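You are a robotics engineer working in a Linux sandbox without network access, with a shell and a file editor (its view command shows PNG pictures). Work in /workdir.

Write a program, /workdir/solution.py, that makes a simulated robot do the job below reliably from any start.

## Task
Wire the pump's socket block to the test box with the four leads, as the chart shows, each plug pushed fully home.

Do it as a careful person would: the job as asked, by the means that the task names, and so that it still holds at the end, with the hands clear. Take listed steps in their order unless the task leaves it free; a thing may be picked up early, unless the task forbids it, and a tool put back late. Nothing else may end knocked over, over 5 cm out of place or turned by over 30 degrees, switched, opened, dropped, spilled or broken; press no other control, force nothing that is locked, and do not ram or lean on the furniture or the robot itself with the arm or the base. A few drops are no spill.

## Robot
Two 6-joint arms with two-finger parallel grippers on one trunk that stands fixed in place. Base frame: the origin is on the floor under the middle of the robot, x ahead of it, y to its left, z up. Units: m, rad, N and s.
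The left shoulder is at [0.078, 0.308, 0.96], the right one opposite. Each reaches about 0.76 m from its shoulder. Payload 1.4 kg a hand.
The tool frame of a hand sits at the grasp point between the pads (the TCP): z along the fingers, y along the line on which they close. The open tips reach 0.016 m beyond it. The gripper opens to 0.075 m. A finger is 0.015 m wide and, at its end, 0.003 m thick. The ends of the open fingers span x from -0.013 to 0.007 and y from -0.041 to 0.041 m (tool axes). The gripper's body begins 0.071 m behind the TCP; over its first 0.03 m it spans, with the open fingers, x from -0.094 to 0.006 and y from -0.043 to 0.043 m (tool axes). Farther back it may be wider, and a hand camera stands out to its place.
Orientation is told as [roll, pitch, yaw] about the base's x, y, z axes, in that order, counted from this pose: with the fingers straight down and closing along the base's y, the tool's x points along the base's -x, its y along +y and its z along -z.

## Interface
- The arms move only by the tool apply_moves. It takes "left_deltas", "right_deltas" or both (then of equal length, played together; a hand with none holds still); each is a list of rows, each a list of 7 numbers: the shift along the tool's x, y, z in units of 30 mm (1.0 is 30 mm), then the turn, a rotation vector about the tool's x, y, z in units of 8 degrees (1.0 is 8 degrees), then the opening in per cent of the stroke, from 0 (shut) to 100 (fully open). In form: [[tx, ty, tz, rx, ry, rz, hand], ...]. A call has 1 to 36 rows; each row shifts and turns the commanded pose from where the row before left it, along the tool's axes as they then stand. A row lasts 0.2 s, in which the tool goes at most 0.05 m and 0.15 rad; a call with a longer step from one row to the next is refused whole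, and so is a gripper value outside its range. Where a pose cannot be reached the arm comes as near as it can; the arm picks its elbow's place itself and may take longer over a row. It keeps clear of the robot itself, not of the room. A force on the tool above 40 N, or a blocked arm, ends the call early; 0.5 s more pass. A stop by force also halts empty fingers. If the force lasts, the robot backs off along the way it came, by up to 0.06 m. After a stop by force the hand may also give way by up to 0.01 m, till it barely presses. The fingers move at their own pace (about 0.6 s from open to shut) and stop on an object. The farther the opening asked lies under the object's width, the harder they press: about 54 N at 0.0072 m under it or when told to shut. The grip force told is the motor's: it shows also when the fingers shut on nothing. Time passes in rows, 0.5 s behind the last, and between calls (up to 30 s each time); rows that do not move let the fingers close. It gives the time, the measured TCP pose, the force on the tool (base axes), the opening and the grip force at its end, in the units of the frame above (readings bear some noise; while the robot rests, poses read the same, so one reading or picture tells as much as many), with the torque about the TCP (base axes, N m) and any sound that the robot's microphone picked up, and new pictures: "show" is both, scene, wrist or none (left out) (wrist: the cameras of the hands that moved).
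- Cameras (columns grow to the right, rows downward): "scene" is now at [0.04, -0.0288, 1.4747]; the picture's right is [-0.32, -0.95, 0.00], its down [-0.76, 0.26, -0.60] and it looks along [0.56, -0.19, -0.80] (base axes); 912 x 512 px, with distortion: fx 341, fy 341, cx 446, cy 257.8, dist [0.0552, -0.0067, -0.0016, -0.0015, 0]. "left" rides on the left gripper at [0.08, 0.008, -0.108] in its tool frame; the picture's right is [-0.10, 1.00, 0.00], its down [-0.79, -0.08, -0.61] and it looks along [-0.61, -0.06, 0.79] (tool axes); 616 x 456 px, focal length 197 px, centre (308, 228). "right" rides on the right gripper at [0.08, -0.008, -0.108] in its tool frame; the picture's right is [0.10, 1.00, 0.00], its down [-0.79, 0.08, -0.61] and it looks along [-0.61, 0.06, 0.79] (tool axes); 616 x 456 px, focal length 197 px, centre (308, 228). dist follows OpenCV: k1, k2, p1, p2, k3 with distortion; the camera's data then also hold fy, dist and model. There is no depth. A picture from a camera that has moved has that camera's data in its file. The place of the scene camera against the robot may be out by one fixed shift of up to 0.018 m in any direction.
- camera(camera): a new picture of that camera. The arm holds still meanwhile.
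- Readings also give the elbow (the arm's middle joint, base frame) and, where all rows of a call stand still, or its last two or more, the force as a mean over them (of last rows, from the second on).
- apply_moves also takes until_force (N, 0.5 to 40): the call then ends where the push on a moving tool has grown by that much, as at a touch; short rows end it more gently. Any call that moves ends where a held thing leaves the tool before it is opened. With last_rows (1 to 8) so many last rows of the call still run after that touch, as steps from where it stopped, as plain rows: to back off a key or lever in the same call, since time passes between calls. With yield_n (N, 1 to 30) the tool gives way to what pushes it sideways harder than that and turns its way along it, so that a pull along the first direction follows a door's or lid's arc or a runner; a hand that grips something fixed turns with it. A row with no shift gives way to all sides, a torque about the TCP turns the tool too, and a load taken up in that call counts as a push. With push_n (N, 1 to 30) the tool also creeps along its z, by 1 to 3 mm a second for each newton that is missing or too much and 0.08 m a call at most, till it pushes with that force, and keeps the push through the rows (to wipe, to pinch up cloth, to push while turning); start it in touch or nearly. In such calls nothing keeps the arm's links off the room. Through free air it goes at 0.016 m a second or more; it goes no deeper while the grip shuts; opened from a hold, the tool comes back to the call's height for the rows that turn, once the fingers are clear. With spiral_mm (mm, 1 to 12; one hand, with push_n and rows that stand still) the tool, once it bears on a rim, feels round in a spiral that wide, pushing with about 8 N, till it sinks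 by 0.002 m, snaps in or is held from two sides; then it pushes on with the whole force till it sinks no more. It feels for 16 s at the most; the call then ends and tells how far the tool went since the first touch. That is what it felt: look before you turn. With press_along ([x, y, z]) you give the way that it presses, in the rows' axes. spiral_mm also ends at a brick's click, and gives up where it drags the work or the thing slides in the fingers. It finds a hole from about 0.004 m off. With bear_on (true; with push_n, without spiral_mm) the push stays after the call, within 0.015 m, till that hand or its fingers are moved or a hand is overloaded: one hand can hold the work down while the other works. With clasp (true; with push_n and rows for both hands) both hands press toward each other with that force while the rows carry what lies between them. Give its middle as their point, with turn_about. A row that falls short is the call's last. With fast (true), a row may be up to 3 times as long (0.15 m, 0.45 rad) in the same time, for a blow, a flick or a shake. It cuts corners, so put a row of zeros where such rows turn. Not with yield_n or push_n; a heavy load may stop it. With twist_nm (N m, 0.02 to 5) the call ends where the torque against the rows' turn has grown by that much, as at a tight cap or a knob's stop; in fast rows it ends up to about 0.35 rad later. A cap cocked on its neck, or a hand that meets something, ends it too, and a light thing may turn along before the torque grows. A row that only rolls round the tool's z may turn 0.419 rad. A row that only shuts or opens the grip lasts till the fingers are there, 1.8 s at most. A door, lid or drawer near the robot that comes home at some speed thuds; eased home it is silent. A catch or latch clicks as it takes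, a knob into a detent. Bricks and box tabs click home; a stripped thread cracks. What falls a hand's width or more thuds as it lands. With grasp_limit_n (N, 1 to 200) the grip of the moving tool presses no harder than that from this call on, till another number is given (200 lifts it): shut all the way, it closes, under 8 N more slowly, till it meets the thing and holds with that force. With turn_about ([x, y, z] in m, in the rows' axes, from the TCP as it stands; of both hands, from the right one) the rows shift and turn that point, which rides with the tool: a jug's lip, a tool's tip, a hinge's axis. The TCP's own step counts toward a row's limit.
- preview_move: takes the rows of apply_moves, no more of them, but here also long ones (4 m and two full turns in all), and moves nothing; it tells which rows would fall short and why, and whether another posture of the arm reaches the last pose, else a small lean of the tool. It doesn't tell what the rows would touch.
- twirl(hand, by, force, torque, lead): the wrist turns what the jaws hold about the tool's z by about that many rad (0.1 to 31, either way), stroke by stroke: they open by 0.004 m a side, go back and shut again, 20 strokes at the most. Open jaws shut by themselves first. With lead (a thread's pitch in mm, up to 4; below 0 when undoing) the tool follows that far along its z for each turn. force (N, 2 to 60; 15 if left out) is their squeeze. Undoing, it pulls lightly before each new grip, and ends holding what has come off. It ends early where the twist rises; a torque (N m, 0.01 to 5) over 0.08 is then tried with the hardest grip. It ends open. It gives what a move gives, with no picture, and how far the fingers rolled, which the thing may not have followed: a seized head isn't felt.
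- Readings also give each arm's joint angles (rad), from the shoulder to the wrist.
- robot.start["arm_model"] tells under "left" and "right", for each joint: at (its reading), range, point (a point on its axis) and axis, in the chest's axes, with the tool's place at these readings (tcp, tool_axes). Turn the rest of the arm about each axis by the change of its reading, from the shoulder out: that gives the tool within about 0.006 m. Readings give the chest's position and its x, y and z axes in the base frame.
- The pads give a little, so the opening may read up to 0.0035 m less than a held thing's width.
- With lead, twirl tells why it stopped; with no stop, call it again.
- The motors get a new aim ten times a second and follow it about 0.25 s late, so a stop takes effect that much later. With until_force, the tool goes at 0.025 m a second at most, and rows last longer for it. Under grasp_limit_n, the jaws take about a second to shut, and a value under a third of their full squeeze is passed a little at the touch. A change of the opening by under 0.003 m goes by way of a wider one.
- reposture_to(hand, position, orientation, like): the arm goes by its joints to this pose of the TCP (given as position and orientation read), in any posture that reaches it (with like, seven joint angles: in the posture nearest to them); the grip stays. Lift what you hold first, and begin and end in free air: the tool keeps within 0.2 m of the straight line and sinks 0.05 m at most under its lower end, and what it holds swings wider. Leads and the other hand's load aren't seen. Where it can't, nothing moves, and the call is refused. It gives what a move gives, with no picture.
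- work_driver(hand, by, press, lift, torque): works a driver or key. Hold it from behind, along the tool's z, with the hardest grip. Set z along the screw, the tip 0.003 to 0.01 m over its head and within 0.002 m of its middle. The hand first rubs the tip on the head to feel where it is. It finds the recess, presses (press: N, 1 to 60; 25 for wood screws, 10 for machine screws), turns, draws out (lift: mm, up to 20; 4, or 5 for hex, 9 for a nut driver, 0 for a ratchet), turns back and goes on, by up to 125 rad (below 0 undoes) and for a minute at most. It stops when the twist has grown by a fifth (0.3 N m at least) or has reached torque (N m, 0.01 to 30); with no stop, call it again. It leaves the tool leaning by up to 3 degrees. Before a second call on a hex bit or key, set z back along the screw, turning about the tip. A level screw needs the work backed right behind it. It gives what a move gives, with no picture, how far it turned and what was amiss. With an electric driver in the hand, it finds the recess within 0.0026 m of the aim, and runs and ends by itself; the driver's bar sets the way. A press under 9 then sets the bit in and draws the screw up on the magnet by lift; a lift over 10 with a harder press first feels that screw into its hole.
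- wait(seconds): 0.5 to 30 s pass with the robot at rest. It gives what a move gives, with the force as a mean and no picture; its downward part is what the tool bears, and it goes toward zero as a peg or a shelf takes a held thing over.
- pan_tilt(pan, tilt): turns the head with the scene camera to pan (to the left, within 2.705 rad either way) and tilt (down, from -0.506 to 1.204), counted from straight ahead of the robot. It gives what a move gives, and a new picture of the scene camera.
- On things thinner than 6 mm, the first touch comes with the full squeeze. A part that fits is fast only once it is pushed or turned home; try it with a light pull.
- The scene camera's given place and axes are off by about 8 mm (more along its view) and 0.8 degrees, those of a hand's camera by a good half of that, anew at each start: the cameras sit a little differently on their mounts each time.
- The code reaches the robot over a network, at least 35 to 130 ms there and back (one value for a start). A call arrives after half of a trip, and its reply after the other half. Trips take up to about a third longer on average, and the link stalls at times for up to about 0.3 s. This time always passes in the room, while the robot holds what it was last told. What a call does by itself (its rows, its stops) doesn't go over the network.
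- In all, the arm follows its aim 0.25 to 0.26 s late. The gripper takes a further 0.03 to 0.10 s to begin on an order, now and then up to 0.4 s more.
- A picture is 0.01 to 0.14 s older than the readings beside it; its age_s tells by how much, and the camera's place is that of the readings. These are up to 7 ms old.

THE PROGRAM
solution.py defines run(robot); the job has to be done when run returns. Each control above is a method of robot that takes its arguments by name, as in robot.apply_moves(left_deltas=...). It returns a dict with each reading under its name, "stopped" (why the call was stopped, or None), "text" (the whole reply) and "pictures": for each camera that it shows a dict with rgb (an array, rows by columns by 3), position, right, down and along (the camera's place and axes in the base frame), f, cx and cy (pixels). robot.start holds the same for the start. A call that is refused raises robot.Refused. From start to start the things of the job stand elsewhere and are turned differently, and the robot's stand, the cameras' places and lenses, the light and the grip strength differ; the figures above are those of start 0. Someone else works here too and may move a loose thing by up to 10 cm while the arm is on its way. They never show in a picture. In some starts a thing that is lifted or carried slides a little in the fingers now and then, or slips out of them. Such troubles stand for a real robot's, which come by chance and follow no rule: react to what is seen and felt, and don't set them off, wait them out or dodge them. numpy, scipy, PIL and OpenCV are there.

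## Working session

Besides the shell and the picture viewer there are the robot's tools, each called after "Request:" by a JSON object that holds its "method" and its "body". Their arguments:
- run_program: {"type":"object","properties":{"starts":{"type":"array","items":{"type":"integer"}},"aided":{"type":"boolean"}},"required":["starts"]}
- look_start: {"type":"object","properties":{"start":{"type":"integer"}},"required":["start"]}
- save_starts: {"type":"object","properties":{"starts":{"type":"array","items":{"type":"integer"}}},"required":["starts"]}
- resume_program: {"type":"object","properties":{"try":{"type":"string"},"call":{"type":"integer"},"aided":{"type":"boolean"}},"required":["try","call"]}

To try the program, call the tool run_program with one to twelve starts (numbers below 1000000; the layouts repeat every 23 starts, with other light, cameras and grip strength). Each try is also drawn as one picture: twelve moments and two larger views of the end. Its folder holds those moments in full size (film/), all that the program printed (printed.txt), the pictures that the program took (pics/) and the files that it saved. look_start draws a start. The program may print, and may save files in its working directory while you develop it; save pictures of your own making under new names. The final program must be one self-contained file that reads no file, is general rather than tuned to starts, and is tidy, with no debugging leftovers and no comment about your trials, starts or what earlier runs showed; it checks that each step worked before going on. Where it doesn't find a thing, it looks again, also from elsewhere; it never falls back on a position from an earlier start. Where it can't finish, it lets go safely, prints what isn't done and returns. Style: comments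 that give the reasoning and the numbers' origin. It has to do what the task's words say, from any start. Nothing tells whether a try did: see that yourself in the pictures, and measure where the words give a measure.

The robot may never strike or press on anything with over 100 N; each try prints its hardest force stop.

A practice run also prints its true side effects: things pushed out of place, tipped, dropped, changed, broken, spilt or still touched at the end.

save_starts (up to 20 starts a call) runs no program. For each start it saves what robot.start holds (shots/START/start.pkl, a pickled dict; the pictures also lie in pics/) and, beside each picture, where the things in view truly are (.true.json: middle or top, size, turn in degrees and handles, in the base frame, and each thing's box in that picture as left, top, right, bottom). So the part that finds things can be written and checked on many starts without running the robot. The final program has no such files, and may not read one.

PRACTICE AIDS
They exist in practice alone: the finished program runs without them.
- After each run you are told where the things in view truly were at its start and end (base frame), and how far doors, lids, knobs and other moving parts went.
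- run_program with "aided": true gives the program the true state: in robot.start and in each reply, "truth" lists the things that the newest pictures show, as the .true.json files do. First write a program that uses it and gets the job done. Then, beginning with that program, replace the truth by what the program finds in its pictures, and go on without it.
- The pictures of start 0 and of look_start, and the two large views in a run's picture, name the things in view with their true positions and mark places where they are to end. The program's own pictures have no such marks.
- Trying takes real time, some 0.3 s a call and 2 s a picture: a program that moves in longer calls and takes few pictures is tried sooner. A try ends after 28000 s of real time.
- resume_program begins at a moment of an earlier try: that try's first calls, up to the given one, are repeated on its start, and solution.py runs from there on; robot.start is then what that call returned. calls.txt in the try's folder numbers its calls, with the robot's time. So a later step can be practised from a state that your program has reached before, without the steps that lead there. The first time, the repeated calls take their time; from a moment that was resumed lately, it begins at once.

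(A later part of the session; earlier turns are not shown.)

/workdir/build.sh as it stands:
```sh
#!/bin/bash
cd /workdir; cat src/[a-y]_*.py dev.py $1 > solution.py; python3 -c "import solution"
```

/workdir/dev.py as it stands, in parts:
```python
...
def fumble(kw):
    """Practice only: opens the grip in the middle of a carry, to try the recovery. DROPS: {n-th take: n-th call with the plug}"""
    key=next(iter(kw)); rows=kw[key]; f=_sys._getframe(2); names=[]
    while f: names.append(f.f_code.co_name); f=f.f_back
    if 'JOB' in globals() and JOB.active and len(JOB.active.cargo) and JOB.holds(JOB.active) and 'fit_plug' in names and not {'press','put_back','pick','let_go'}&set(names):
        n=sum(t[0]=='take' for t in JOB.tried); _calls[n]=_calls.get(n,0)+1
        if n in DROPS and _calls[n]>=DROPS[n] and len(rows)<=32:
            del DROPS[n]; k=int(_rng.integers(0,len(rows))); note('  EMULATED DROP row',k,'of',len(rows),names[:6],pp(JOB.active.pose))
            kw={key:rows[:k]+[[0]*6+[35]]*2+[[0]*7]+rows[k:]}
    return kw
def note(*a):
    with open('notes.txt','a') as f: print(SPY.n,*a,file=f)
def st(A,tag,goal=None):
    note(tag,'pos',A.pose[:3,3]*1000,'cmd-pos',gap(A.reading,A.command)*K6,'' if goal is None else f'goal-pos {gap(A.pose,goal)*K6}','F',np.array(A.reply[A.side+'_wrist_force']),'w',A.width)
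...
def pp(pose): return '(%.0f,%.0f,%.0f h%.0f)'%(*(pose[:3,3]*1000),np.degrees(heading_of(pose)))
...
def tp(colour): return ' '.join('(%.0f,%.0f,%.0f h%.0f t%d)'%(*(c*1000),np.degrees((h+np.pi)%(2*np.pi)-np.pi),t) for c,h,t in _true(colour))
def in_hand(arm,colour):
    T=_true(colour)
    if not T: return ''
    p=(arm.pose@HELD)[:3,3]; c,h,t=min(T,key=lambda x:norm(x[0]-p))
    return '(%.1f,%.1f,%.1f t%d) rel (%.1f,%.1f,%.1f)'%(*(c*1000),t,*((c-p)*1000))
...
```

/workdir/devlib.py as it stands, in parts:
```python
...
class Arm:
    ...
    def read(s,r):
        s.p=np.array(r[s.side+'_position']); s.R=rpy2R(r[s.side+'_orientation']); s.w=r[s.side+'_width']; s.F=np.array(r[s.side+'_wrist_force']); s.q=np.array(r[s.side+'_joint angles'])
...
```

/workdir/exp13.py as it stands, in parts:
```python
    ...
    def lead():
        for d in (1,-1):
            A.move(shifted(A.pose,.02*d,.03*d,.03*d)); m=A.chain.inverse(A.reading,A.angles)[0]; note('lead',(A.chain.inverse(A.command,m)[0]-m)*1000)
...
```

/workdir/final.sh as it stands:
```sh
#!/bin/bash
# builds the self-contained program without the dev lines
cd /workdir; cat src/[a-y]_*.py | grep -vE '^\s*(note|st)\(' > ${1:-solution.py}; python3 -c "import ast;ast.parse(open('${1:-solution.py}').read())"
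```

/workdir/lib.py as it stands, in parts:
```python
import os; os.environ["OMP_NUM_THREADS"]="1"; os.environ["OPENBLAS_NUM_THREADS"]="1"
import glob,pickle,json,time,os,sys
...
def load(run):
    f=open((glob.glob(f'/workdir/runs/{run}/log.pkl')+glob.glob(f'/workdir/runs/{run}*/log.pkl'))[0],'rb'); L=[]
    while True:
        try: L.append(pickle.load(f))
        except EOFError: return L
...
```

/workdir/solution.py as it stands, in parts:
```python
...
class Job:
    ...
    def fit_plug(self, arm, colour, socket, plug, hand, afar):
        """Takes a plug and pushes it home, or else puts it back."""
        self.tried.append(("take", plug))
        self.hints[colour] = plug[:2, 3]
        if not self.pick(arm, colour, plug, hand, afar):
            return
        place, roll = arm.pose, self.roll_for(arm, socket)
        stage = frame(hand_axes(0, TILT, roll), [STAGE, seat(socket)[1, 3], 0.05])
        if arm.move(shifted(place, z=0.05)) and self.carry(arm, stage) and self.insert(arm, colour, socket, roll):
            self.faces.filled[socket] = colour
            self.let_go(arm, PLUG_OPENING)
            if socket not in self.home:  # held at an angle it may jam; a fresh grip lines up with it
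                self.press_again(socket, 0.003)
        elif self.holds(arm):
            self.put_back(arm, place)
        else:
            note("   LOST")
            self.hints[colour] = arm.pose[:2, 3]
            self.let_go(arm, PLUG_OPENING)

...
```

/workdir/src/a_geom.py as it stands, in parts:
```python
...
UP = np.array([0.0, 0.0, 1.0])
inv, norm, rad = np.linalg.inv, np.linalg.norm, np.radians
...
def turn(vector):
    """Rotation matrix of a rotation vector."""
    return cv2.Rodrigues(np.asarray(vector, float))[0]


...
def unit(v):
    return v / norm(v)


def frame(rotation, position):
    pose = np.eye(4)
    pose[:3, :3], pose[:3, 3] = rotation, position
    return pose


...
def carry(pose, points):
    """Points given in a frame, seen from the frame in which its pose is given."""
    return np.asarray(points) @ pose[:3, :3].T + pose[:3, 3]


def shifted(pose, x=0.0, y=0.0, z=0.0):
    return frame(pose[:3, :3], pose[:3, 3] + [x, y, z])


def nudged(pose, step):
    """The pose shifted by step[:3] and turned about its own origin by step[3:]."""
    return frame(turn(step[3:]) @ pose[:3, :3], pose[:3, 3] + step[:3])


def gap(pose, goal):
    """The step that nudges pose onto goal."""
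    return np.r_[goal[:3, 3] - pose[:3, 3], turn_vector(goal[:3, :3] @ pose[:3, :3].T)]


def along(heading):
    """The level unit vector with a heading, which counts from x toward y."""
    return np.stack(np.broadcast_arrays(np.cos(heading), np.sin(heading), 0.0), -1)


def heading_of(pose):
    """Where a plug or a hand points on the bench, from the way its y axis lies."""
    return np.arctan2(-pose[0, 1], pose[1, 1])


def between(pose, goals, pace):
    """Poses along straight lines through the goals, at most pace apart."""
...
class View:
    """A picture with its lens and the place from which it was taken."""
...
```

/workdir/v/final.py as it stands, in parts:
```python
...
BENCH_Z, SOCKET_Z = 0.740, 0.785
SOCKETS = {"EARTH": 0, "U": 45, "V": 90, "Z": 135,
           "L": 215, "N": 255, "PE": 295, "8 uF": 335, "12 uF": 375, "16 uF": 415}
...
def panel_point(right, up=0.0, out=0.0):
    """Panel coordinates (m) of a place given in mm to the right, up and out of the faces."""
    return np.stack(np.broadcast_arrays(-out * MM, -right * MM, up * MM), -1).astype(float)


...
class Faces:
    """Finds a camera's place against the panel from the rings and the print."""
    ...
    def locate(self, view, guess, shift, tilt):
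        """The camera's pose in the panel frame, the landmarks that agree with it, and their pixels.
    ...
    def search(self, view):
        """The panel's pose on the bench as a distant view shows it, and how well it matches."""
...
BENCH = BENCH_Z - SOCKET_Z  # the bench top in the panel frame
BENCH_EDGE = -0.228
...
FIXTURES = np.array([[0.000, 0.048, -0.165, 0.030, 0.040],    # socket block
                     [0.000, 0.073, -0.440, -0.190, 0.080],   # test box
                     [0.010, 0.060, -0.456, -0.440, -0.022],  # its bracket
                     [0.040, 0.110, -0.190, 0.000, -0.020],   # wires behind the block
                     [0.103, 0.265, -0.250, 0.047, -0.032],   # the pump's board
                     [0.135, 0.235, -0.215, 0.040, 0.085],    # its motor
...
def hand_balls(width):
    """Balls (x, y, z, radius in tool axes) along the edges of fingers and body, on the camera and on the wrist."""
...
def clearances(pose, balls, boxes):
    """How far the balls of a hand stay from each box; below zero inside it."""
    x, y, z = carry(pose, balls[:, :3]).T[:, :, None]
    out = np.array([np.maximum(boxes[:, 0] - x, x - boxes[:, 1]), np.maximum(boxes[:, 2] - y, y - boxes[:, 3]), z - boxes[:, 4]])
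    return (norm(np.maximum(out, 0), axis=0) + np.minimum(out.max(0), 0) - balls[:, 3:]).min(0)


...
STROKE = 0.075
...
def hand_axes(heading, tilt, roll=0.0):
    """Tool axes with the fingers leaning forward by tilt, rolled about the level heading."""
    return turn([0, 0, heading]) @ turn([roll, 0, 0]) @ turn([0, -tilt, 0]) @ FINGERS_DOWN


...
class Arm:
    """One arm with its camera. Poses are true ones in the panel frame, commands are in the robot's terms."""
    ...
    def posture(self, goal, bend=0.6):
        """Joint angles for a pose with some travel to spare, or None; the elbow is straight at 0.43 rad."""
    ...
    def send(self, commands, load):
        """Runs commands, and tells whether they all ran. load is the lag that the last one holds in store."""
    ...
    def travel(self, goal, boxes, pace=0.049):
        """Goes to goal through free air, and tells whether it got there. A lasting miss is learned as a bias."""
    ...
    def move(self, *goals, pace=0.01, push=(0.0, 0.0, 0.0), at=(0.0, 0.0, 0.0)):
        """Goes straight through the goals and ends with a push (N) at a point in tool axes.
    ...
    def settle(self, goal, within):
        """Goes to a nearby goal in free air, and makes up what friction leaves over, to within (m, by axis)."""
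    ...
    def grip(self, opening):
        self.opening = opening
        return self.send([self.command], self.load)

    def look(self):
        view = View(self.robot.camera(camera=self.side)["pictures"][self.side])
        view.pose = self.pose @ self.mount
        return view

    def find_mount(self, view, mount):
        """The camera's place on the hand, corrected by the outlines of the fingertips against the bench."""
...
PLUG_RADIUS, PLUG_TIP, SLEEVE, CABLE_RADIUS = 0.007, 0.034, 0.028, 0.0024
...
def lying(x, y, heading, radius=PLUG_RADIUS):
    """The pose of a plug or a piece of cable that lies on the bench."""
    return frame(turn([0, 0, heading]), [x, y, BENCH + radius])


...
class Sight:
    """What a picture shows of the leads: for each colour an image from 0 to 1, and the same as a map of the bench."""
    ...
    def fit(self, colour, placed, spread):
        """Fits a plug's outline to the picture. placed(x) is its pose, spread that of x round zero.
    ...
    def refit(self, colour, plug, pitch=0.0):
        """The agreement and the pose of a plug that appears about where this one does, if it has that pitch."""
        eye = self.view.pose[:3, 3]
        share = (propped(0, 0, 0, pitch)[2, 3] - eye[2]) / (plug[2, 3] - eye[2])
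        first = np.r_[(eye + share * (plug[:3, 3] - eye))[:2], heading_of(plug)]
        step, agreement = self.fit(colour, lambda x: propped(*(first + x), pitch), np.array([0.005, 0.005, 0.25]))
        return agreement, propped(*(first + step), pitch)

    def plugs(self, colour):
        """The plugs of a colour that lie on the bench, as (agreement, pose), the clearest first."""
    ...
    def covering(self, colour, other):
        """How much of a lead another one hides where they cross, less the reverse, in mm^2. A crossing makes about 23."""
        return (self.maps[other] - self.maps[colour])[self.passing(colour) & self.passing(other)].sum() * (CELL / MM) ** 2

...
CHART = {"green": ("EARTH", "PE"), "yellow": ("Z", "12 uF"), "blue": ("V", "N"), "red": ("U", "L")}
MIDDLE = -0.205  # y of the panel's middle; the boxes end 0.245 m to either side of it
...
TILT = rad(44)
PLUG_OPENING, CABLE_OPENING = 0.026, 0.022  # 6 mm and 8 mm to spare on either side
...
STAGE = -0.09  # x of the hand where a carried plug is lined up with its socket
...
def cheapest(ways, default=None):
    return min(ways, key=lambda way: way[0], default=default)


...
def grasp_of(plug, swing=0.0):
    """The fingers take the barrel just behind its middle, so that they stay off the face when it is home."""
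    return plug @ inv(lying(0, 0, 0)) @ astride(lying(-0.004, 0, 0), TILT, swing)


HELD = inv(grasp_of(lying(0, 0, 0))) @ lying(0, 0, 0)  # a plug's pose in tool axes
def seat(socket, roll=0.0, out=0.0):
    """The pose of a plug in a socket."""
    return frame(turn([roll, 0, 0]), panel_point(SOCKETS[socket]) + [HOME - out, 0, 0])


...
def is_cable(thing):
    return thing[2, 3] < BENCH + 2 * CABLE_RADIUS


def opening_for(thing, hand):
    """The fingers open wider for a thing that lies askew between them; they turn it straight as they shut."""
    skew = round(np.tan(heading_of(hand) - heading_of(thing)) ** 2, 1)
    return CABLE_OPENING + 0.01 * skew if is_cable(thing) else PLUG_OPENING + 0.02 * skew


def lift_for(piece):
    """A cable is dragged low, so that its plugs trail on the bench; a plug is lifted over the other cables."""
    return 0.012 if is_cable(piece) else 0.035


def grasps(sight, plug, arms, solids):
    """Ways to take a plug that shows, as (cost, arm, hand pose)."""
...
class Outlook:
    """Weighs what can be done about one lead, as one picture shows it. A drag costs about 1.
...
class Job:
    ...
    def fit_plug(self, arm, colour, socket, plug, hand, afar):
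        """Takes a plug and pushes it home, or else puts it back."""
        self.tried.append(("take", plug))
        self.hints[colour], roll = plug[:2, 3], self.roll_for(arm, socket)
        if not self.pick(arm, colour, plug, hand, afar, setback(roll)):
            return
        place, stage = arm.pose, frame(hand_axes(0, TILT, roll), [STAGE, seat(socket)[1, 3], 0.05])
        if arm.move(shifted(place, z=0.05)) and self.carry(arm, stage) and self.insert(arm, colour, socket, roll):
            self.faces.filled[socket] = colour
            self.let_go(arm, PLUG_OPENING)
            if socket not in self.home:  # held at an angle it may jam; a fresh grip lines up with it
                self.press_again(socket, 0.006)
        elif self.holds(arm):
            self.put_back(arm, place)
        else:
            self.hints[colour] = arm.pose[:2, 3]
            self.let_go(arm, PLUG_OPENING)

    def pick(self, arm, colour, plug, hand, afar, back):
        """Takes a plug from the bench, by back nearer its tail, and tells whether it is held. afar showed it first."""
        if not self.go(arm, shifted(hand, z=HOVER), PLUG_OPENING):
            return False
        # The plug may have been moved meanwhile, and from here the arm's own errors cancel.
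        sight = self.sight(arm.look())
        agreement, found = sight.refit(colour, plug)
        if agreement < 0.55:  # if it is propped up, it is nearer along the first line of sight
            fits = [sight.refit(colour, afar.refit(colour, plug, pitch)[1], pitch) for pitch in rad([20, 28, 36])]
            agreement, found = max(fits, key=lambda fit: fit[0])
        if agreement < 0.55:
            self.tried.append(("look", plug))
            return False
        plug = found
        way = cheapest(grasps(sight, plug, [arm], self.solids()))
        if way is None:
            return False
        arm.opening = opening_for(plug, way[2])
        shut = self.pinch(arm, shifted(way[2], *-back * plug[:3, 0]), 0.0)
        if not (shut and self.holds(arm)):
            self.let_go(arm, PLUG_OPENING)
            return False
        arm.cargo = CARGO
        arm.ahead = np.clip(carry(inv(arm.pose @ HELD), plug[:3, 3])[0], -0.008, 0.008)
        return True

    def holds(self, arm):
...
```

```bash
cd /workdir; cat > src/e_job.py <<'E'


# ---------------------------------------------------------------- pushing a plug home
FACE = 0.004  # x of the pin's tip when it touches a ring; home is 13.6 mm farther in


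def holds(arm):
    """Whether there is a barrel between the fingers, and no more: the pads give, so 14 mm reads as 12."""
    return 0.0095 < arm.width < 0.0138


class Insertion:
    """Brings a held plug into a socket. Places are those of the pin's tip: into, left of and above the hole's mouth."""

    def __init__(self, job, arm, socket, roll, ahead=0.0):
        self.job, self.arm, self.socket, self.roll, self.ahead = job, arm, socket, roll, ahead
        self.mouth = frame(turn([roll, 0, 0]), panel_point(SOCKETS[socket]) + [FACE, 0, 0])
        self.axes, self.tip = hand_axes(0, TILT, roll), carry(HELD, [PLUG_TIP + ahead, 0, 0])

    def at(self, *place):
        """The hand's pose that puts the pin's tip at a place."""
        return frame(self.axes, carry(self.mouth, place) - self.axes @ self.tip)

    def where(self):
        return carry(inv(self.mouth) @ self.arm.pose, self.tip)

    def held(self, slip):
        """The plug's pose in tool axes when it has slipped forward, up, and nose down."""
        return HELD @ frame(turn([0, slip[2], 0]), [self.ahead + slip[0], 0, slip[1]])

    def check_hold(self, colour):
        """Looks how the plug sits in the fingers. Returns the doubt about its pin's height; None if it is too askew."""
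        sight = self.job.sight(self.job.align(self.arm))
        slip, agreement = sight.fit(colour, lambda x: self.arm.pose @ self.held(x), np.array([0.001, 0.002, 0.1]))
        note("   in hand", slip * [1000, 1000, 57.3], "%.2f" % agreement, "ahead %.1f" % (self.ahead * 1000), "true", in_hand(self.arm, colour))
        trust = np.clip((agreement - 0.5) / 0.35, 0, 1)
        if abs(trust * slip[2]) > rad(15):
            return None
        # The hand makes up for a drooping pin by leaning more, as far as its camera clears the bench.
        self.axes = hand_axes(0, TILT + np.clip(trust * slip[2] - rad(3), 0, rad(7)), self.roll)
        self.tip = carry(self.held(trust * slip * [0, 1, 1]), [PLUG_TIP, 0, 0])
        return min((1 - trust) * abs(slip[1] - PLUG_TIP * slip[2]), 0.003)

    def touch(self, face, aside, height):
        """Sets the pin on the ring, creeping on till 2 N no longer move it. Returns how deep the face is felt."""
        self.arm.settle(self.at(face - 0.006, aside, height), [0.004, 0.0012, 0.0025])
        note("      before", self.where() * 1000)
        self.arm.move(self.at(face + 0.002, aside, height), pace=0.003)
        for _ in range(8):
            face = self.where()[0]
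            self.arm.move(self.at(face + 0.001, aside, height), push=[2, 0, 0], at=self.tip)
            note("      creep", self.where() * 1000)
            if self.where()[0] < face + 0.001 or not holds(self.arm):
                break
        self.job.align(self.arm)
        return self.where()[0]

    def slide(self, face, aside, span):
        """Slides the pin down the ring under a light push, till it drops in, catches, or has passed the hole."""
        push = self.mouth[:3, :3] @ [2, 0, -1.2]  # the downward part makes up for its friction on the ring
        for _ in range(8):
            before = self.where()[2]
            self.arm.move(self.at(face, aside, before - 0.004), pace=0.001, push=push, at=self.tip)
            note("      slide", self.where() * 1000)
            depth, _, height = self.where()
            caught = before < span - 0.002 and height > before - 0.0005
            if depth > face + 0.002 or caught or height < -span:
                break

    def press(self):
        """Pushes till the plug is heard to snap in, which takes 14 to 20 N, then on for its last 2 mm."""
        arm, snaps = self.arm, self.arm.heard.count("snap")

        def snapped():
            return arm.heard.count("snap") > snaps

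        def push(force):
            goal = frame(self.axes, arm.pose[:3, 3] + [0.001, 0, 0])
            return holds(arm) and arm.move(goal, push=[force, 0, 0], at=self.tip)

        for force in (17, 20, 22, 24, 24):
            if not snapped():
                push(force)
        # The robot may take the last push for a blocked arm and cut it short; then it is made again.
        # It doesn't count if the hand itself bears on the box.
        if snapped() and (push(20) or push(22) or "hand on" not in arm.reply["text"]):
            self.job.home[self.socket] = self.job.pops()
        arm.move(frame(self.axes, arm.pose[:3, 3]))  # eases off, so that the hand won't lurch as it opens
        self.job.align(arm)
        return snapped()

    def insert(self, colour):
        """Finds the hole by feel and pushes the plug in. Tells whether it is in far enough to stay there.

        The pin's place in the hand is least sure up and down. So it is set on the ring above the
        hole, and slid down. Sideways the hole takes it from 2.5 mm off; later attempts search wider.
        """
        arm, face = self.arm, 0.0
        arm.move(self.at(-0.035, 0, 0.01))
        for aside, span in ((0, 0.0045), (0, 0.008), (0.0025, 0.007), (-0.0025, 0.007)):
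            # The plug may have slid or tipped in the fingers, so each attempt begins with a look at it.
            ready = holds(arm) and arm.move(self.at(face - 0.022, 0, 0.005))
            doubt = self.check_hold(colour) if ready else None
            if doubt is None:
                return False
            face = self.touch(face, aside, span + doubt)
            note("   touch", self.where() * 1000, "true", in_hand(arm, colour))
            if holds(arm):
                self.slide(face, aside, span + doubt)
            if holds(arm):  # 8 N take a pin that is in the hole some 6 mm in, and do no harm on the face
                arm.move(self.at(*self.where()), push=[8, 0, 0], at=self.tip)
                self.job.align(arm)
            note("   8 N", self.where() * 1000, "true", in_hand(arm, colour))
            if holds(arm) and self.where()[0] > face + 0.002 and norm(self.where()[1:]) < 0.011:
                if self.press() or self.where()[0] > face + 0.006:
                    note("   pressed", (self.where() - [face, 0, 0]) * 1000, self.socket in self.job.home)
                    return True
                note("   pressed", (self.where() - [face, 0, 0]) * 1000, "NOT IN")
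        return False


# ---------------------------------------------------------------- the job
# Poses of the left hand, mirrored for the right: x, y from the middle, z (m), heading, tilt, roll (deg).
# The views of the panel span the postures in which the arm is to work.
PANEL_VIEWS = [(-0.14, 0.10, 0.10, 0, 25, 0), (-0.11, 0.02, 0.05, 10, 20, -25), (-0.07, 0.01, 0.03, 0, 45, -20),
               (-0.07, 0.13, 0.03, 0, 45, 0), (-0.08, 0.20, 0.05, -5, 40, 20), (-0.05, 0.22, 0.17, -10, 20, 0),
               (-0.12, 0.27, 0.10, -25, 25, 0), (-0.05, 0.30, 0.05, -30, 44, 0)]
BENCH_VIEWS = [(-0.02, 0.38, 0.20, 0, 18, 0), (-0.10, 0.25, 0.14, 0, 8, 0), (-0.11, 0.04, 0.12, 0, 8, -10),
               (-0.10, 0.48, 0.16, 0, 8, 0), (0.02, 0.52, 0.18, 10, 22, 0), (0.06, 0.40, 0.13, -35, 20, 0)]
MOUNT_VIEW = (-0.15, 0.14, 0.04, 0, 8, 0)  # shows the fingertips against the bare bench
SOCKET_VIEW = (-0.07, 0.12, 0.07, 0, 15, 0)  # shows the plugs that are in from above
HOVER = 0.06  # from this high the hand's camera has a good look at what the fingers are to take
CABLE_GRIP = 0.0012  # shut no farther, the pads hold the thin cable without squeezing it out below
CARGO = np.c_[carry(HELD, [[0, 0, 0], [0.015, 0, 0], [0.03, 0, 0]]), [PLUG_RADIUS] * 3]  # balls round a held plug


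def station(arm, x, y, z, heading, tilt, roll):
    """One of the poses above, for either arm."""
    return frame(hand_axes(arm.sign * rad(heading), rad(tilt), arm.sign * rad(roll)), [x, MIDDLE + arm.sign * y, z])


def raised(hand, height):
    """The hand lifted within the plane between its fingers, so that they pass what lies there."""
    return shifted(hand, *(height * unit(UP - hand[2, 1] * hand[:3, 1])))


def setback(roll):
    """Rolled far over, the hand's body comes down in front of the test box; so it holds the plug farther back."""
    return 0.004 if abs(roll) > rad(40) else 0.0


class Job:
    """The whole job. One arm works at a time, while the other is parked."""

    def __init__(self, robot):
        self.robot, self.faces = robot, Faces()
        self.arms = [Arm(robot, "left"), Arm(robot, "right")]
        self.arms[0].other, self.arms[1].other = self.arms[::-1]
        self.panel = self.active = None  # the panel's pose in the base frame, and the arm at work
        self.home = {}  # the sockets whose plug is known to be home, with the count of pops heard by then
        self.tried = []  # what has been attempted, and where
        self.hints = {}  # where each lead was last met with, to look there first

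    # ---- getting about
    def solids(self):
        """Boxes round the fixed things, the trunk, and the plugs that are in with their drooping cables."""
        x, y = inv(self.panel)[:2, 3]
        boxes = [*FIXTURES, [-1, x + 0.17, y - 0.36, y + 0.36, 0.2]]
        for y in (seat(socket)[1, 3] for socket in self.faces.filled):
            boxes += [[-0.046, 0.0, y - 0.008, y + 0.008, 0.008], [-0.09, 0.0, y - 0.012, y + 0.012, -0.005]]
        return np.array(boxes)

    def obstacles(self):
        """What a free move stays clear of: also the leads on the bench."""
        return np.array([*self.solids(), [BENCH_EDGE, 0.5, -1, 1, BENCH + 0.015]])

    def park(self, arm):
        """Takes a hand up beside the trunk, out of the other one's way."""
        arm.trim = np.eye(4)
        rest = arm.base @ frame(hand_axes(0, rad(15)), [0.30, arm.sign * 0.5, 1.0])
        return any(arm.travel(rest, self.obstacles()) for _ in range(2))

    def go(self, arm, goal, opening=STROKE):
        """Takes an empty hand to a pose, with the other one out of its way."""
        if self.active not in (None, arm) and not self.park(self.active):
            note("PARK FAILED")
            return False
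        self.active, arm.opening, arm.trim = arm, opening, np.eye(4)
        return arm.travel(goal, self.obstacles())

    def sight(self, view):
        return Sight(view, [seat(socket) for socket in self.faces.filled])

    def align(self, arm):
        """Takes a picture near the panel, and trims the arm's poses to agree with it."""
        view = arm.look()
        pose, model, _ = self.faces.locate(view, view.pose, 0.004, 0.01)
        note("      align", len(model), gap(view.pose, pose) * K6)
        if len(model) >= 5:
            arm.trim, view.pose = pose @ inv(view.pose) @ arm.trim, pose
        return view

    # ---- finding the panel and the arms' errors
    def find_panel(self):
        """Finds the panel with the head's camera, which looks about if the first picture doesn't show it."""
        for pan in (None, 0.0, -0.3, 0.3):
            reply = self.robot.start if pan is None else self.robot.pan_tilt(pan=pan, tilt=0.9)
            panel, match = self.faces.search(View(reply["pictures"]["scene"]))
            note("match %.2f" % match)
            if match >= 0.5:  # the print is blurred from so far off, and correlates by about 0.7
                self.panel = panel
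                for arm in self.arms:
                    arm.base = inv(panel)
                return True
        return False

    def calibrate(self, arm):
        """Shows the panel to a hand's camera from many postures, and fits the arm's errors to that."""
        base, mount = inv(self.panel), arm.mount
        arm.base = base
        for _ in range(2):
            for place in PANEL_VIEWS:
                # The head's camera may misjudge the distance by 4 cm, so the near views wait for a far one.
                if (arm.sightings or place[0] < -0.1) and self.go(arm, station(arm, *place)):
                    view = arm.look()
                    for nearer in (0.0, 0.025, -0.025, 0.05, -0.05):
                        _, model, seen = self.faces.locate(view, shifted(view.pose, x=nearer), 0.03, 0.06)
                        if len(model) >= 9:  # a third of the landmarks; a match one socket off gets fewer
                            arm.sightings.append((arm.angles, view, model, seen))
                            arm.calibrate(base, mount)
                            break
            if len(arm.sightings) >= 6 and self.go(arm, station(arm, *MOUNT_VIEW)):
                arm.calibrate(base, arm.find_mount(arm.look(), mount))
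                note(arm.side, "n %d" % len(arm.sightings), arm.fitted * 1000, gap(mount, arm.mount) * K6)
                self.panel = frame(turn([0, 0, -heading_of(arm.base)]), [*inv(arm.base)[:2, 3], SOCKET_Z])
                return True
        return False

    # ---- choosing
    def line_up(self, sights):
        """The leads in the order of work, each with its sockets. sights show the bench's left (1) and right (-1).

        A lead goes first into the socket on its own side. It waits if a later one lies on it, as
        that one would be hooked and towed along.
        """
        order = []
        for colour, sockets in CHART.items():
            clearest = {side: max([0] + [fit[0] for fit in sight.plugs(colour)]) for side, sight in sights.items()}
            side = max(clearest, key=clearest.get, default=1)
            note("side", colour, side)
            self.hints[colour] = [0.1, MIDDLE + side * 0.38]
            order.append((colour, sockets[::side]))
        covered = {colour for colour, later in combinations(CHART, 2)
                   if any(sight.covering(colour, later) for sight in sights.values())}
        note("covered", covered)
        return sorted(order, key=lambda lead: lead[0] in covered)

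    def roll_for(self, arm, socket):
        """The least roll about the plug with which an arm reaches a socket with its elbow bent enough to push.

        Beside a plug that is in, there is room for 35 degrees.
        """
        beside = any(0 < arm.sign * (SOCKETS[socket] - SOCKETS[other]) < 90 for other in self.faces.filled)
        for roll in -arm.sign * rad([0, 10, 20, 30, 35] + ([] if beside else [45, 55, 65])):
            if arm.posture(seat(socket, roll) @ inv(HELD), 0.95) is not None:
                return roll
        return None

    def regret(self, kind, pose):
        """What has been attempted at a place costs more each time, so that other ways get their turn."""
        places = [place for attempt, place in self.tried if attempt == kind]
        return sum(1.5 for place in places
                   if norm(place[:2, 3] - pose[:2, 3]) < 0.015 and abs(place[:3, 0] @ pose[:3, 0]) > 0.85)

    def choose(self, colour, socket):
        """Looks for a lead from one place after another, till there is something promising to do."""
        hint = self.hints[colour]
        views = [(arm, station(arm, *place)) for place in BENCH_VIEWS for arm in self.arms]
        # The other arm's views come last, as changing arms takes time.
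        views.sort(key=lambda item: norm(item[1][:2, 3] - hint) + 0.3 * (item[0].sign * (hint[1] - MIDDLE) < 0))
        options = []
        for count, (arm, pose) in enumerate(views):
            if self.go(arm, pose):
                note("view", arm.side, pp(pose))
                options += Outlook(self, self.sight(arm.look()), colour, socket).options()
                note("   truth", tp(colour))
            if any(option[0] < 1.0 + 0.7 * count for option in options):  # each look lowers the demands
                break
        return cheapest(options)

    # ---- handling
    def pinch(self, arm, hand, opening):
        """Sets the fingertips down on the bench and shuts them. Sideways they would wedge there, so they aim first."""
        if not arm.settle(shifted(hand, z=0.016), [0.003, 0.002, 0.004]):
            return False
        st(arm, "   near", shifted(hand, z=0.016))
        arm.move(at_height(arm.pose, hand[2, 3] - 0.004), pace=0.004)  # 4 mm past it make sure of the touch
        st(arm, "   down", hand)
        if arm.pose[2, 3] > hand[2, 3] + 0.005:  # something is in the way
            return False
        if arm.force[2] > 9:  # where the arm is stiff, the tips press so hard that they would jam as they shut
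            arm.send([shifted(arm.command, z=0.003)] * 2, arm.load)
            st(arm, "   eased", hand)
        return arm.grip(opening)

    def let_go(self, arm, opening):
        arm.grip(opening)
        arm.cargo = np.zeros((0, 4))
        arm.move(raised(arm.pose, 0.045))

    def drag(self, arm, colour, piece, hand, goal):
        """Pinches a piece of a lead and drags it to a better place."""
        self.tried.append(("pinch", piece))
        self.hints[colour], opening = piece[:2, 3], opening_for(piece, hand)
        if not self.go(arm, shifted(hand, z=HOVER), opening):
            return
        # The camera now looks along the lead, so it tells the side even of a piece that is off the bench.
        aside = self.sight(arm.look()).beside(colour, piece)
        note("   aside", aside)
        if aside is None:
            return
        hand = shifted(hand, *aside * piece[:3, 1])
        if clearances(hand, hand_balls(opening), self.solids()).min() < 0.003:
            return
        if self.pinch(arm, hand, CABLE_GRIP) and (arm.width < 0.005 if is_cable(piece) else holds(arm)):
            st(arm, "   pinched")
            for pose in between(shifted(arm.pose, z=lift_for(piece)), [shifted(goal, z=lift_for(piece))], 0.04):
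                # The arm gives 15 mm under some 6 N: then the cable is caught, and more could pull a plug out.
                if not arm.move(at_height(arm.pose, pose[2, 3]), pose) or norm(gap(arm.pose, pose)[:3]) > 0.015:
                    note("   SNAG")
                    break
            arm.move(at_height(arm.pose, goal[2, 3] + 0.004))
            self.hints[colour] = arm.pose[:2, 3] + [0.08, 0]
        st(arm, "   dragged")
        self.let_go(arm, CABLE_OPENING if is_cable(piece) else PLUG_OPENING)

    def fit_plug(self, arm, colour, socket, plug, hand, afar):
        """Takes a plug and pushes it home, or else puts it back. afar is the sight that showed it."""
        self.tried.append(("take", plug))
        self.hints[colour], roll = plug[:2, 3], self.roll_for(arm, socket)
        plug = self.find_again(arm, colour, plug, hand, afar, setback(roll))
E
python3 - <<'E'
s=open('/workdir/src/e_job.py').read()
s=s[:s.index("        plug = self.find_again")]+'''        if not self.pick(arm, colour, plug, hand, afar, setback(roll)):
            return
        place, stage = arm.pose, frame(hand_axes(0, TILT, roll), [STAGE, seat(socket)[1, 3], 0.05])
        brought = arm.move(shifted(place, z=0.05)) and self.bring(arm, stage)
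        if brought and Insertion(self, arm, socket, roll, arm.ahead).insert(colour):
            self.faces.filled[socket] = colour
            self.let_go(arm, PLUG_OPENING)
            if socket not in self.home:  # held at an angle it may jam halfway; a fresh grip lines up with it
                self.press_again(socket, 0.006)
        elif holds(arm):
            self.put_back(arm, place)
        else:  # it has slipped out, and is looked for below the hand
            note("   LOST")
            self.hints[colour] = arm.pose[:2, 3]
            self.let_go(arm, PLUG_OPENING)

    def pick(self, arm, colour, plug, hand, afar, back):
        """Takes a plug from the bench, by back nearer to its tail than usual, and tells whether it is held."""
        if not self.go(arm, shifted(hand, z=HOVER), PLUG_OPENING):
            return False
        # The plug may have been moved meanwhile, and from here the arm's own errors cancel.
        sight = self.sight(arm.look())
        agreement, found = sight.refit(colour, plug)
        if agreement < 0.55:  # if it is propped up, it is nearer along the first line of sight
            fits = [sight.refit(colour, afar.refit(colour, plug, pitch)[1], pitch) for pitch in rad([20, 28, 36])]
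            agreement, found = max(fits, key=lambda fit: fit[0])
        note("   hover", pp(found), "%.2f" % agreement, "truth", tp(colour))
        if agreement < 0.55:
            self.tried.append(("look", plug))
            return False
        _, _, hand = cheapest(grasps(sight, found, [arm], self.solids()), (None, None, None))
        if hand is None:
            return False
        arm.opening = opening_for(found, hand)
        if not (self.pinch(arm, shifted(hand, *-back * found[:3, 0]), 0.0) and holds(arm)):
            st(arm, "   MISSED")
            self.let_go(arm, PLUG_OPENING)
            return False
        st(arm, "   shut")
        arm.cargo = CARGO
        arm.ahead = np.clip(carry(inv(arm.pose @ HELD), found[:3, 3])[0], -0.008, 0.008)
        return True

    def bring(self, arm, goal):
        """Carries a plug to goal round the corner of the boxes, so that its cable doesn't fall over them."""
        ways, outer = [goal], max(arm.pose, goal, key=lambda pose: abs(pose[1, 3] - MIDDLE))
        if outer[0, 3] > -0.06 and abs(outer[1, 3] - MIDDLE) > 0.25:
            ways.insert(0, frame(hand_axes(0, TILT), [STAGE, np.clip(outer[1, 3], MIDDLE - 0.3, MIDDLE + 0.3), 0.05]))
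        return all(holds(arm) and arm.travel(way, self.obstacles(), 0.025) for way in ways) and holds(arm)

    def put_back(self, arm, place):
        """Lays a plug down where it was taken or, if there is no way back, in front of where it is."""
        note("   PUT BACK")
        if arm.pose[0, 3] > STAGE + 0.01 and abs(arm.pose[1, 3] - MIDDLE) < 0.245:  # first straight off the face
            arm.move(shifted(arm.pose, x=-0.03), frame(arm.pose[:3, :3], [STAGE, arm.pose[1, 3], 0.05]))
        arm.trim = np.eye(4)
        if not self.bring(arm, shifted(place, z=0.05)):
            place = frame(hand_axes(heading_of(arm.pose), TILT), [*arm.pose[:2, 3], place[2, 3]])
        if holds(arm) and arm.move(shifted(place, z=0.02)):
            arm.move(shifted(place, z=0.002), pace=0.004)
        self.let_go(arm, PLUG_OPENING)

    # ---- checking
    def pops(self):
        """How often a plug has been heard to come out of its catch. After that, no plug is sure to be home."""
        return sum(arm.heard.count("pop") for arm in self.arms)

    def is_home(self, socket):
        return self.home.get(socket) == self.pops()

    def standing_out(self, sight, socket):
        """How well a plug shows in a socket, and how far from home; that is good to some 5 mm."""
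        out, agreement = sight.fit(self.faces.filled[socket], lambda x: seat(socket, out=x[0]), np.array([0.005]))
        note("   seated", socket, out * 1000, "%.2f" % agreement, "truth", tp(self.faces.filled[socket]))
        return agreement, out[0]

    def press_again(self, socket, out):
        """Takes a plug that stands so far out afresh, and presses it. If it looks home and doesn't give, it is home."""
        note("== again", socket, out)
        nearer_first = sorted(self.arms, key=lambda arm: -arm.sign * (seat(socket)[1, 3] - MIDDLE))
        arm = next((arm for arm in nearer_first if self.roll_for(arm, socket) is not None), None)
        if arm is None:
            return
        roll = self.roll_for(arm, socket)
        hand = seat(socket, roll, max(out - 0.002, 0) + setback(roll)) @ inv(HELD)
        if not self.go(arm, raised(hand, 0.045), PLUG_OPENING):
            return
        self.align(arm)
        aimed = arm.settle(raised(hand, 0.02), [0.002, 0.0015, 0.004])
        if aimed and arm.move(hand, pace=0.004) and arm.grip(0.0):
            before, held = arm.pose[0, 3], holds(arm)
            Insertion(self, arm, socket, roll).press()
            st(arm, "   again %.1f" % (1000 * (arm.pose[0, 3] - before)))
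            if held and out < 0.006 and arm.pose[0, 3] < before + 0.002:
                self.home[socket] = self.pops()
        self.let_go(arm, PLUG_OPENING)

    def inspect(self):
        """Looks at the plugs from both sides. One that is gone is forgotten; one that may not be home is pressed."""
        sights = [self.sight(self.align(arm)) for arm in self.arms[::-1] if self.go(arm, station(arm, *SOCKET_VIEW))]
        for socket in list(self.faces.filled) if sights else []:
            fits = [self.standing_out(sight, socket) for sight in sights]
            outs = [out for agreement, out in fits if agreement > 0.5]
            if not outs and not self.is_home(socket):
                del self.faces.filled[socket]
            elif outs and (min(outs) > 0.007 or not self.is_home(socket)):
                self.home.pop(socket, None)
                self.press_again(socket, np.mean(outs))

    def undone(self):
        return [(colour, socket) for colour in CHART for socket in CHART[colour] if not self.is_home(socket)]

    # ---- the order of work
    def wire(self, colour, socket):
        """Works on a lead till a plug of it is in that socket, or nothing more comes to mind."""
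        for _ in range(10):
            if socket in self.faces.filled:
                return True
            note("==", colour, socket)
            option = self.choose(colour, socket)
            if option is None:
                break
            _, action, arguments = option
            note("  do", action.__name__, "%.2f" % option[0], arguments[0].side, [pp(x) for x in arguments if isinstance(x, np.ndarray)])
            action(*arguments)
        return socket in self.faces.filled

    def work(self):
        if not self.find_panel():
            print("The socket panel was not found.")
            return
        for arm in self.arms:
            self.park(arm)
        sights = {}
        for arm in self.arms[::-1]:
            if not self.calibrate(arm):
                print(f"The {arm.side} hand's camera did not get a good enough look at the panel.")
                return
            if any(self.go(arm, station(arm, *place)) for place in BENCH_VIEWS):
                sights[arm.sign] = self.sight(arm.look())
        order = self.line_up(sights)
        for _ in range(3):  # what is left over gets new rounds, when the other leads are out of its way
            for colour, (first, second) in order:
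                if self.wire(colour, first):
                    self.wire(colour, second)
            self.inspect()
            if not self.undone():
                break

    def withdraw(self):
        """Lays down whatever is still held, and takes the hands clear, the one at work first."""
        if self.panel is None:
            return
        for arm in sorted(self.arms, key=lambda arm: arm is not self.active):
            if len(arm.cargo):
                self.put_back(arm, grasp_of(lying(STAGE, arm.pose[1, 3], 0)))
            elif arm.width < CABLE_OPENING / 2 or holds(arm):
                self.let_go(arm, PLUG_OPENING)
            self.park(arm)


def run(robot):
    job = Job(robot)
    try:
        job.work()
    except robot.Refused as refusal:
        print("The robot refused a move:", refusal)
    finally:
        job.withdraw()
    for colour, socket in job.undone():
        print(f"Not done: the {colour} lead is not known to be home in {socket}.")
    if not job.undone():
        print("All four leads are wired as the chart shows, and their plugs are home.")
'''
open('/workdir/src/e_job.py','w').write(s)
def sub(f,a,b,n=1):
    s=open(f).read(); assert s.count(a)==n,(f,a,s.count(a)); open(f,'w').write(s.replace(a,b))
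for D in ('src','src_eq'):
  sub(f'/workdir/{D}/a_geom.py','''def nudged(''','''def at_height(pose, z):
    return frame(pose[:3, :3], [*pose[:2, 3], z])


def nudged(''')
sub('/workdir/dev.py','JOB.holds(JOB.active)','holds(JOB.active)')
open('/workdir/dev.py','a').write('''_move=Arm.move
def _log_move(self,*g,**k):
    r=_move(self,*g,**k)
    if k.get('push',(0,))[0]>9: st(self,'   f %d'%k['push'][0])
    return r
Arm.move=_log_move
_bring=Job.bring
def _log_bring(self,arm,goal):
    r=_bring(self,arm,goal); st(arm,'   carried %s'%r); return r
Job.bring=_log_bring
''')
E
./final.sh v/final.py; awk 'length>120{print FNR": "$0}' v/final.py; ls runs/024_start42/pics | head -8; cat runs/024_start42/pics/$(ls runs/024_start42/pics | sed -n 7p); grep -h "match" runs/02[234]*/notes.txt | sort | uniq -c
```

```text
000_left.json
000_left.png
000_right.json
000_right.png
000_scene.json
000_scene.png
009_right.json
009_right.png
{"position": [0.2385, -0.2858, 0.9497], "right": [-0.0943, 0.9945, -0.0452], "down": [0.4488, 0.083, 0.8898], "along": [0.8887, 0.0636, -0.4541], "f": 196.6, "cx": 308.0, "cy": 228.0, "age_s": 0.034}      1 0 match 0.61
      2 0 match 0.66
      2 0 match 0.68
      1 0 match 0.72
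      1 0 match 0.74
      3 0 match 0.75
      1 0 match 0.78
      4 0 match 0.79
      4 0 match 0.80
      2 0 match 0.82
      2 0 match 0.83
      1 0 match 0.84
      2 0 match 0.85
      1 0 match 0.86
      2 0 match 0.87
      2 0 match 0.88
      3 0 match 0.89
      1 0 match 0.90
      1 0 match 0.92
```

```bash
cd /workdir; rm -rf src_eq; sed -i 's/and correlates by about 0.7/and correlates by 0.6 to 0.9/; s/a third of the landmarks; a match one socket off gets fewer/a false match, one socket off, gets 8 rings at most/' src/e_job.py; cat > replay.py <<'E'
# replay.py PROGRAM RUN [old]: feeds a logged run to a program, and compares its calls
import os; os.environ["OMP_NUM_THREADS"]="1"; os.environ["OPENBLAS_NUM_THREADS"]="1"
import sys,glob,pickle,json,numpy as np,cv2
src=open(sys.argv[1]).read()
if len(sys.argv)>3:
    for a,b in [("        arm.trim = np.eye(4)\n        rest =","        rest ="),("arm.force[2] > 9","False"),("return 0.004 if abs(roll)","return 0.0 if abs(roll)"),
      ('(push(20) or push(22) or "hand on" not in arm.reply["text"])','(push(20) or True)'),("press_again(socket, 0.006)","press_again(socket, 0.003)")]:
        assert src.count(a)==1,a; src=src.replace(a,b)
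G={}; exec(compile(src,'prog','exec'),G)
d=glob.glob('runs/'+sys.argv[2])[0]; f=open(d+'/log.pkl','rb'); L=[]
while True:
    try: L.append(pickle.load(f))
    except EOFError: break
pics=sorted([p for p in glob.glob(d+'/pics/*.png') if not os.path.basename(p).startswith('000')],key=lambda p:int(os.path.basename(p).split('_')[0]))
class R:
    class Refused(Exception): pass
    start=L[0][2]; n=0; worst=0; k=0
    def __getattr__(s,name):
        def call(**kw):
            s.n+=1; n,k,r=L[s.n]
            if n!=name or list(k)!=list(kw): print('DIVERGED',s.n,n,name); os._exit(0)
            if name=='camera':
                p=pics[s.k]; s.k+=1; r=dict(r,pictures={kw['camera']:dict(json.load(open(p[:-4]+'.json')),rgb=cv2.imread(p)[...,::-1].copy())})
            else:
                a,b=[np.array(list(x.values())[0]) for x in (k,kw)]
                if a.shape!=b.shape:
                    if len(a)!=len(b)+3: print('rows differ',s.n,a.shape,b.shape)
                elif a.dtype.kind=='f':
                    e=np.abs(a-b).max()
                    if e>max(s.worst,1e-3): print('diff',s.n,name,e)
                    s.worst=max(s.worst,e)
            return r
        return call
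r=R(); G['run'](r); print(d,'calls',r.n,'of',len(L)-1,'worst',r.worst)
E
./final.sh v/final.py; (timeout 550 python3 replay.py v/final.py 024_start42 old; timeout 250 python3 replay.py v/final.py 024_start31 old ) > v/r1.txt 2>&1 & (timeout 550 python3 replay.py v/final.py 024_start44 old;  timeout 250 python3 replay.py v/final.py 024_start34 old) > v/r2.txt 2>&1; wait; tail -n 20 v/r1.txt v/r2.txt
```

```text
==> v/r1.txt <==
All four leads are wired as the chart shows, and their plugs are home.
runs/024_start42 calls 634 of 634 worst 0
All four leads are wired as the chart shows, and their plugs are home.
runs/024_start31 calls 840 of 840 worst 0

==> v/r2.txt <==
All four leads are wired as the chart shows, and their plugs are home.
runs/024_start44 calls 665 of 665 worst 0
All four leads are wired as the chart shows, and their plugs are home.
runs/024_start34 calls 586 of 586 worst 0
```

```bash
cd /workdir
python3 --version; python3 - <<'E'
s=open('replay.py').read()
s=s.replace("G={}; exec","""import atexit
HIT=set(); M=sys.monitoring; M.use_tool_id(1,'c')
def _l(c,n):
    if c.co_filename=='prog': HIT.add(n)
    return M.DISABLE
M.register_callback(1,M.events.LINE,_l); M.set_events(1,M.events.LINE)
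atexit.register(lambda:pickle.dump(HIT,open('v/hit_'+sys.argv[2]+'.pkl','wb')))
G={}; exec""").replace('"        arm.trim = np.eye(4)\\n        rest =","        rest ="','"        arm.trim = np.eye(4)\\n        rest =","\\n        rest ="')
open('replay.py','w').write(s)
E
(for s in 32 35 36 37 42; do timeout 250 python3 replay.py v/final.py 024_start$s old; done ) > v/r1.txt 2>&1 & (for s in 38 39 40 43 44 31; do timeout 250 python3 replay.py v/final.py 024_start$s old; done) > v/r2.txt 2>&1; wait; tail -n 20 v/r1.txt v/r2.txt
```

```text
Python 3.13.15
Still running in the background as job /tmp/bash_jobs.1000/9182472cdd2e (pid 6959).
```

```bash
cd /workdir; tail -n 14 v/r1.txt v/r2.txt | cut -c1-150; python3 - <<'E'
import pickle,glob,types
H=set().union(*[pickle.load(open(f,'rb')) for f in glob.glob('v/hit_*.pkl')])
src=open('v/final.py').read(); S=src.split('\n')
def lines(c):
    for _,_,n in c.co_lines():
        if n: yield n
    for k in c.co_consts:
        if isinstance(k,types.CodeType): yield from lines(k)
for n in sorted(set(lines(compile(src,'p','exec')))-H): print(n,S[n-1][:130])
E
```

```text
==> v/r1.txt <==
All four leads are wired as the chart shows, and their plugs are home.
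runs/024_start32 calls 563 of 563 worst 0
All four leads are wired as the chart shows, and their plugs are home.
runs/024_start35 calls 676 of 676 worst 0
All four leads are wired as the chart shows, and their plugs are home.
runs/024_start36 calls 580 of 580 worst 0
All four leads are wired as the chart shows, and their plugs are home.
runs/024_start37 calls 593 of 593 worst 0
All four leads are wired as the chart shows, and their plugs are home.
runs/024_start42 calls 634 of 634 worst 0

==> v/r2.txt <==
All four leads are wired as the chart shows, and their plugs are home.
runs/024_start38 calls 508 of 508 worst 0
All four leads are wired as the chart shows, and their plugs are home.
runs/024_start40 calls 618 of 618 worst 0
All four leads are wired as the chart shows, and their plugs are home.
runs/024_start43 calls 572 of 572 worst 0
All four leads are wired as the chart shows, and their plugs are home.
runs/024_start44 calls 665 of 665 worst 0
All four leads are wired as the chart shows, and their plugs are home.
runs/024_start31 calls 840 of 840 worst 0
250             return nothing
504                     self.regain()
505                     return False
510         where, axes, like = (self.reply[f"{self.side}_{name}"] for name in ("position", "orientation", "joint angles"))
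511         self.command = None
512         try:
513             self.take(self.robot.reposture_to(hand=self.side, position=where, orientation=axes, like=like))
514         except self.robot.Refused:
515             self.take(self.reply)
600                 return False
771                 return x, 0.0
1212         return False
1272         arm.trim = np.eye(4)
1279             return False
1305         return False
1326         return False
1380             return False
1383             return False
1385             arm.send([shifted(arm.command, z=0.003)] * 2, arm.load)
1398             return
1405             return
1420             return
1437             return False
1442             fits = [sight.refit(colour, afar.refit(colour, plug, pitch)[1], pitch) for pitch in rad([20, 28, 36])]
1443             agreement, found = max(fits, key=lambda fit: fit[0])
1445             self.tried.append(("look", plug))
1446             return False
1449             return False
1452             self.let_go(arm, PLUG_OPENING)
1453             return False
1471             place = frame(hand_axes(heading_of(arm.pose), TILT), [*arm.pose[:2, 3], place[2, 3]])
1494             return
1498             return
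1505                 self.home[socket] = self.pops()
1515                 del self.faces.filled[socket]
1517                 self.home.pop(socket, None)
1518                 self.press_again(socket, np.mean(outs))
1531                 break
1538             print("The socket panel was not found.")
1539             return
1545                 print(f"The {arm.side} hand's camera did not get a good enough look at the panel.")
1546                 return
1561             return
1564                 self.put_back(arm, grasp_of(lying(STAGE, arm.pose[1, 3], 0)))
1566                 self.let_go(arm, PLUG_OPENING)
1574     except robot.Refused as refusal:
1575         print("The robot refused a move:", refusal)
1579         print(f"Not done: the {colour} lead is not known to be home in {socket}.")
```

```bash
cd /workdir; ./build.sh main.py; cp -r src src_025; tail -3 solution.py
```

```text
Job.bring=_log_bring
def run(robot):
    _run(Spy(robot)); note('END',SPY.n,' | '.join(tp(c) for c in CHART))
```

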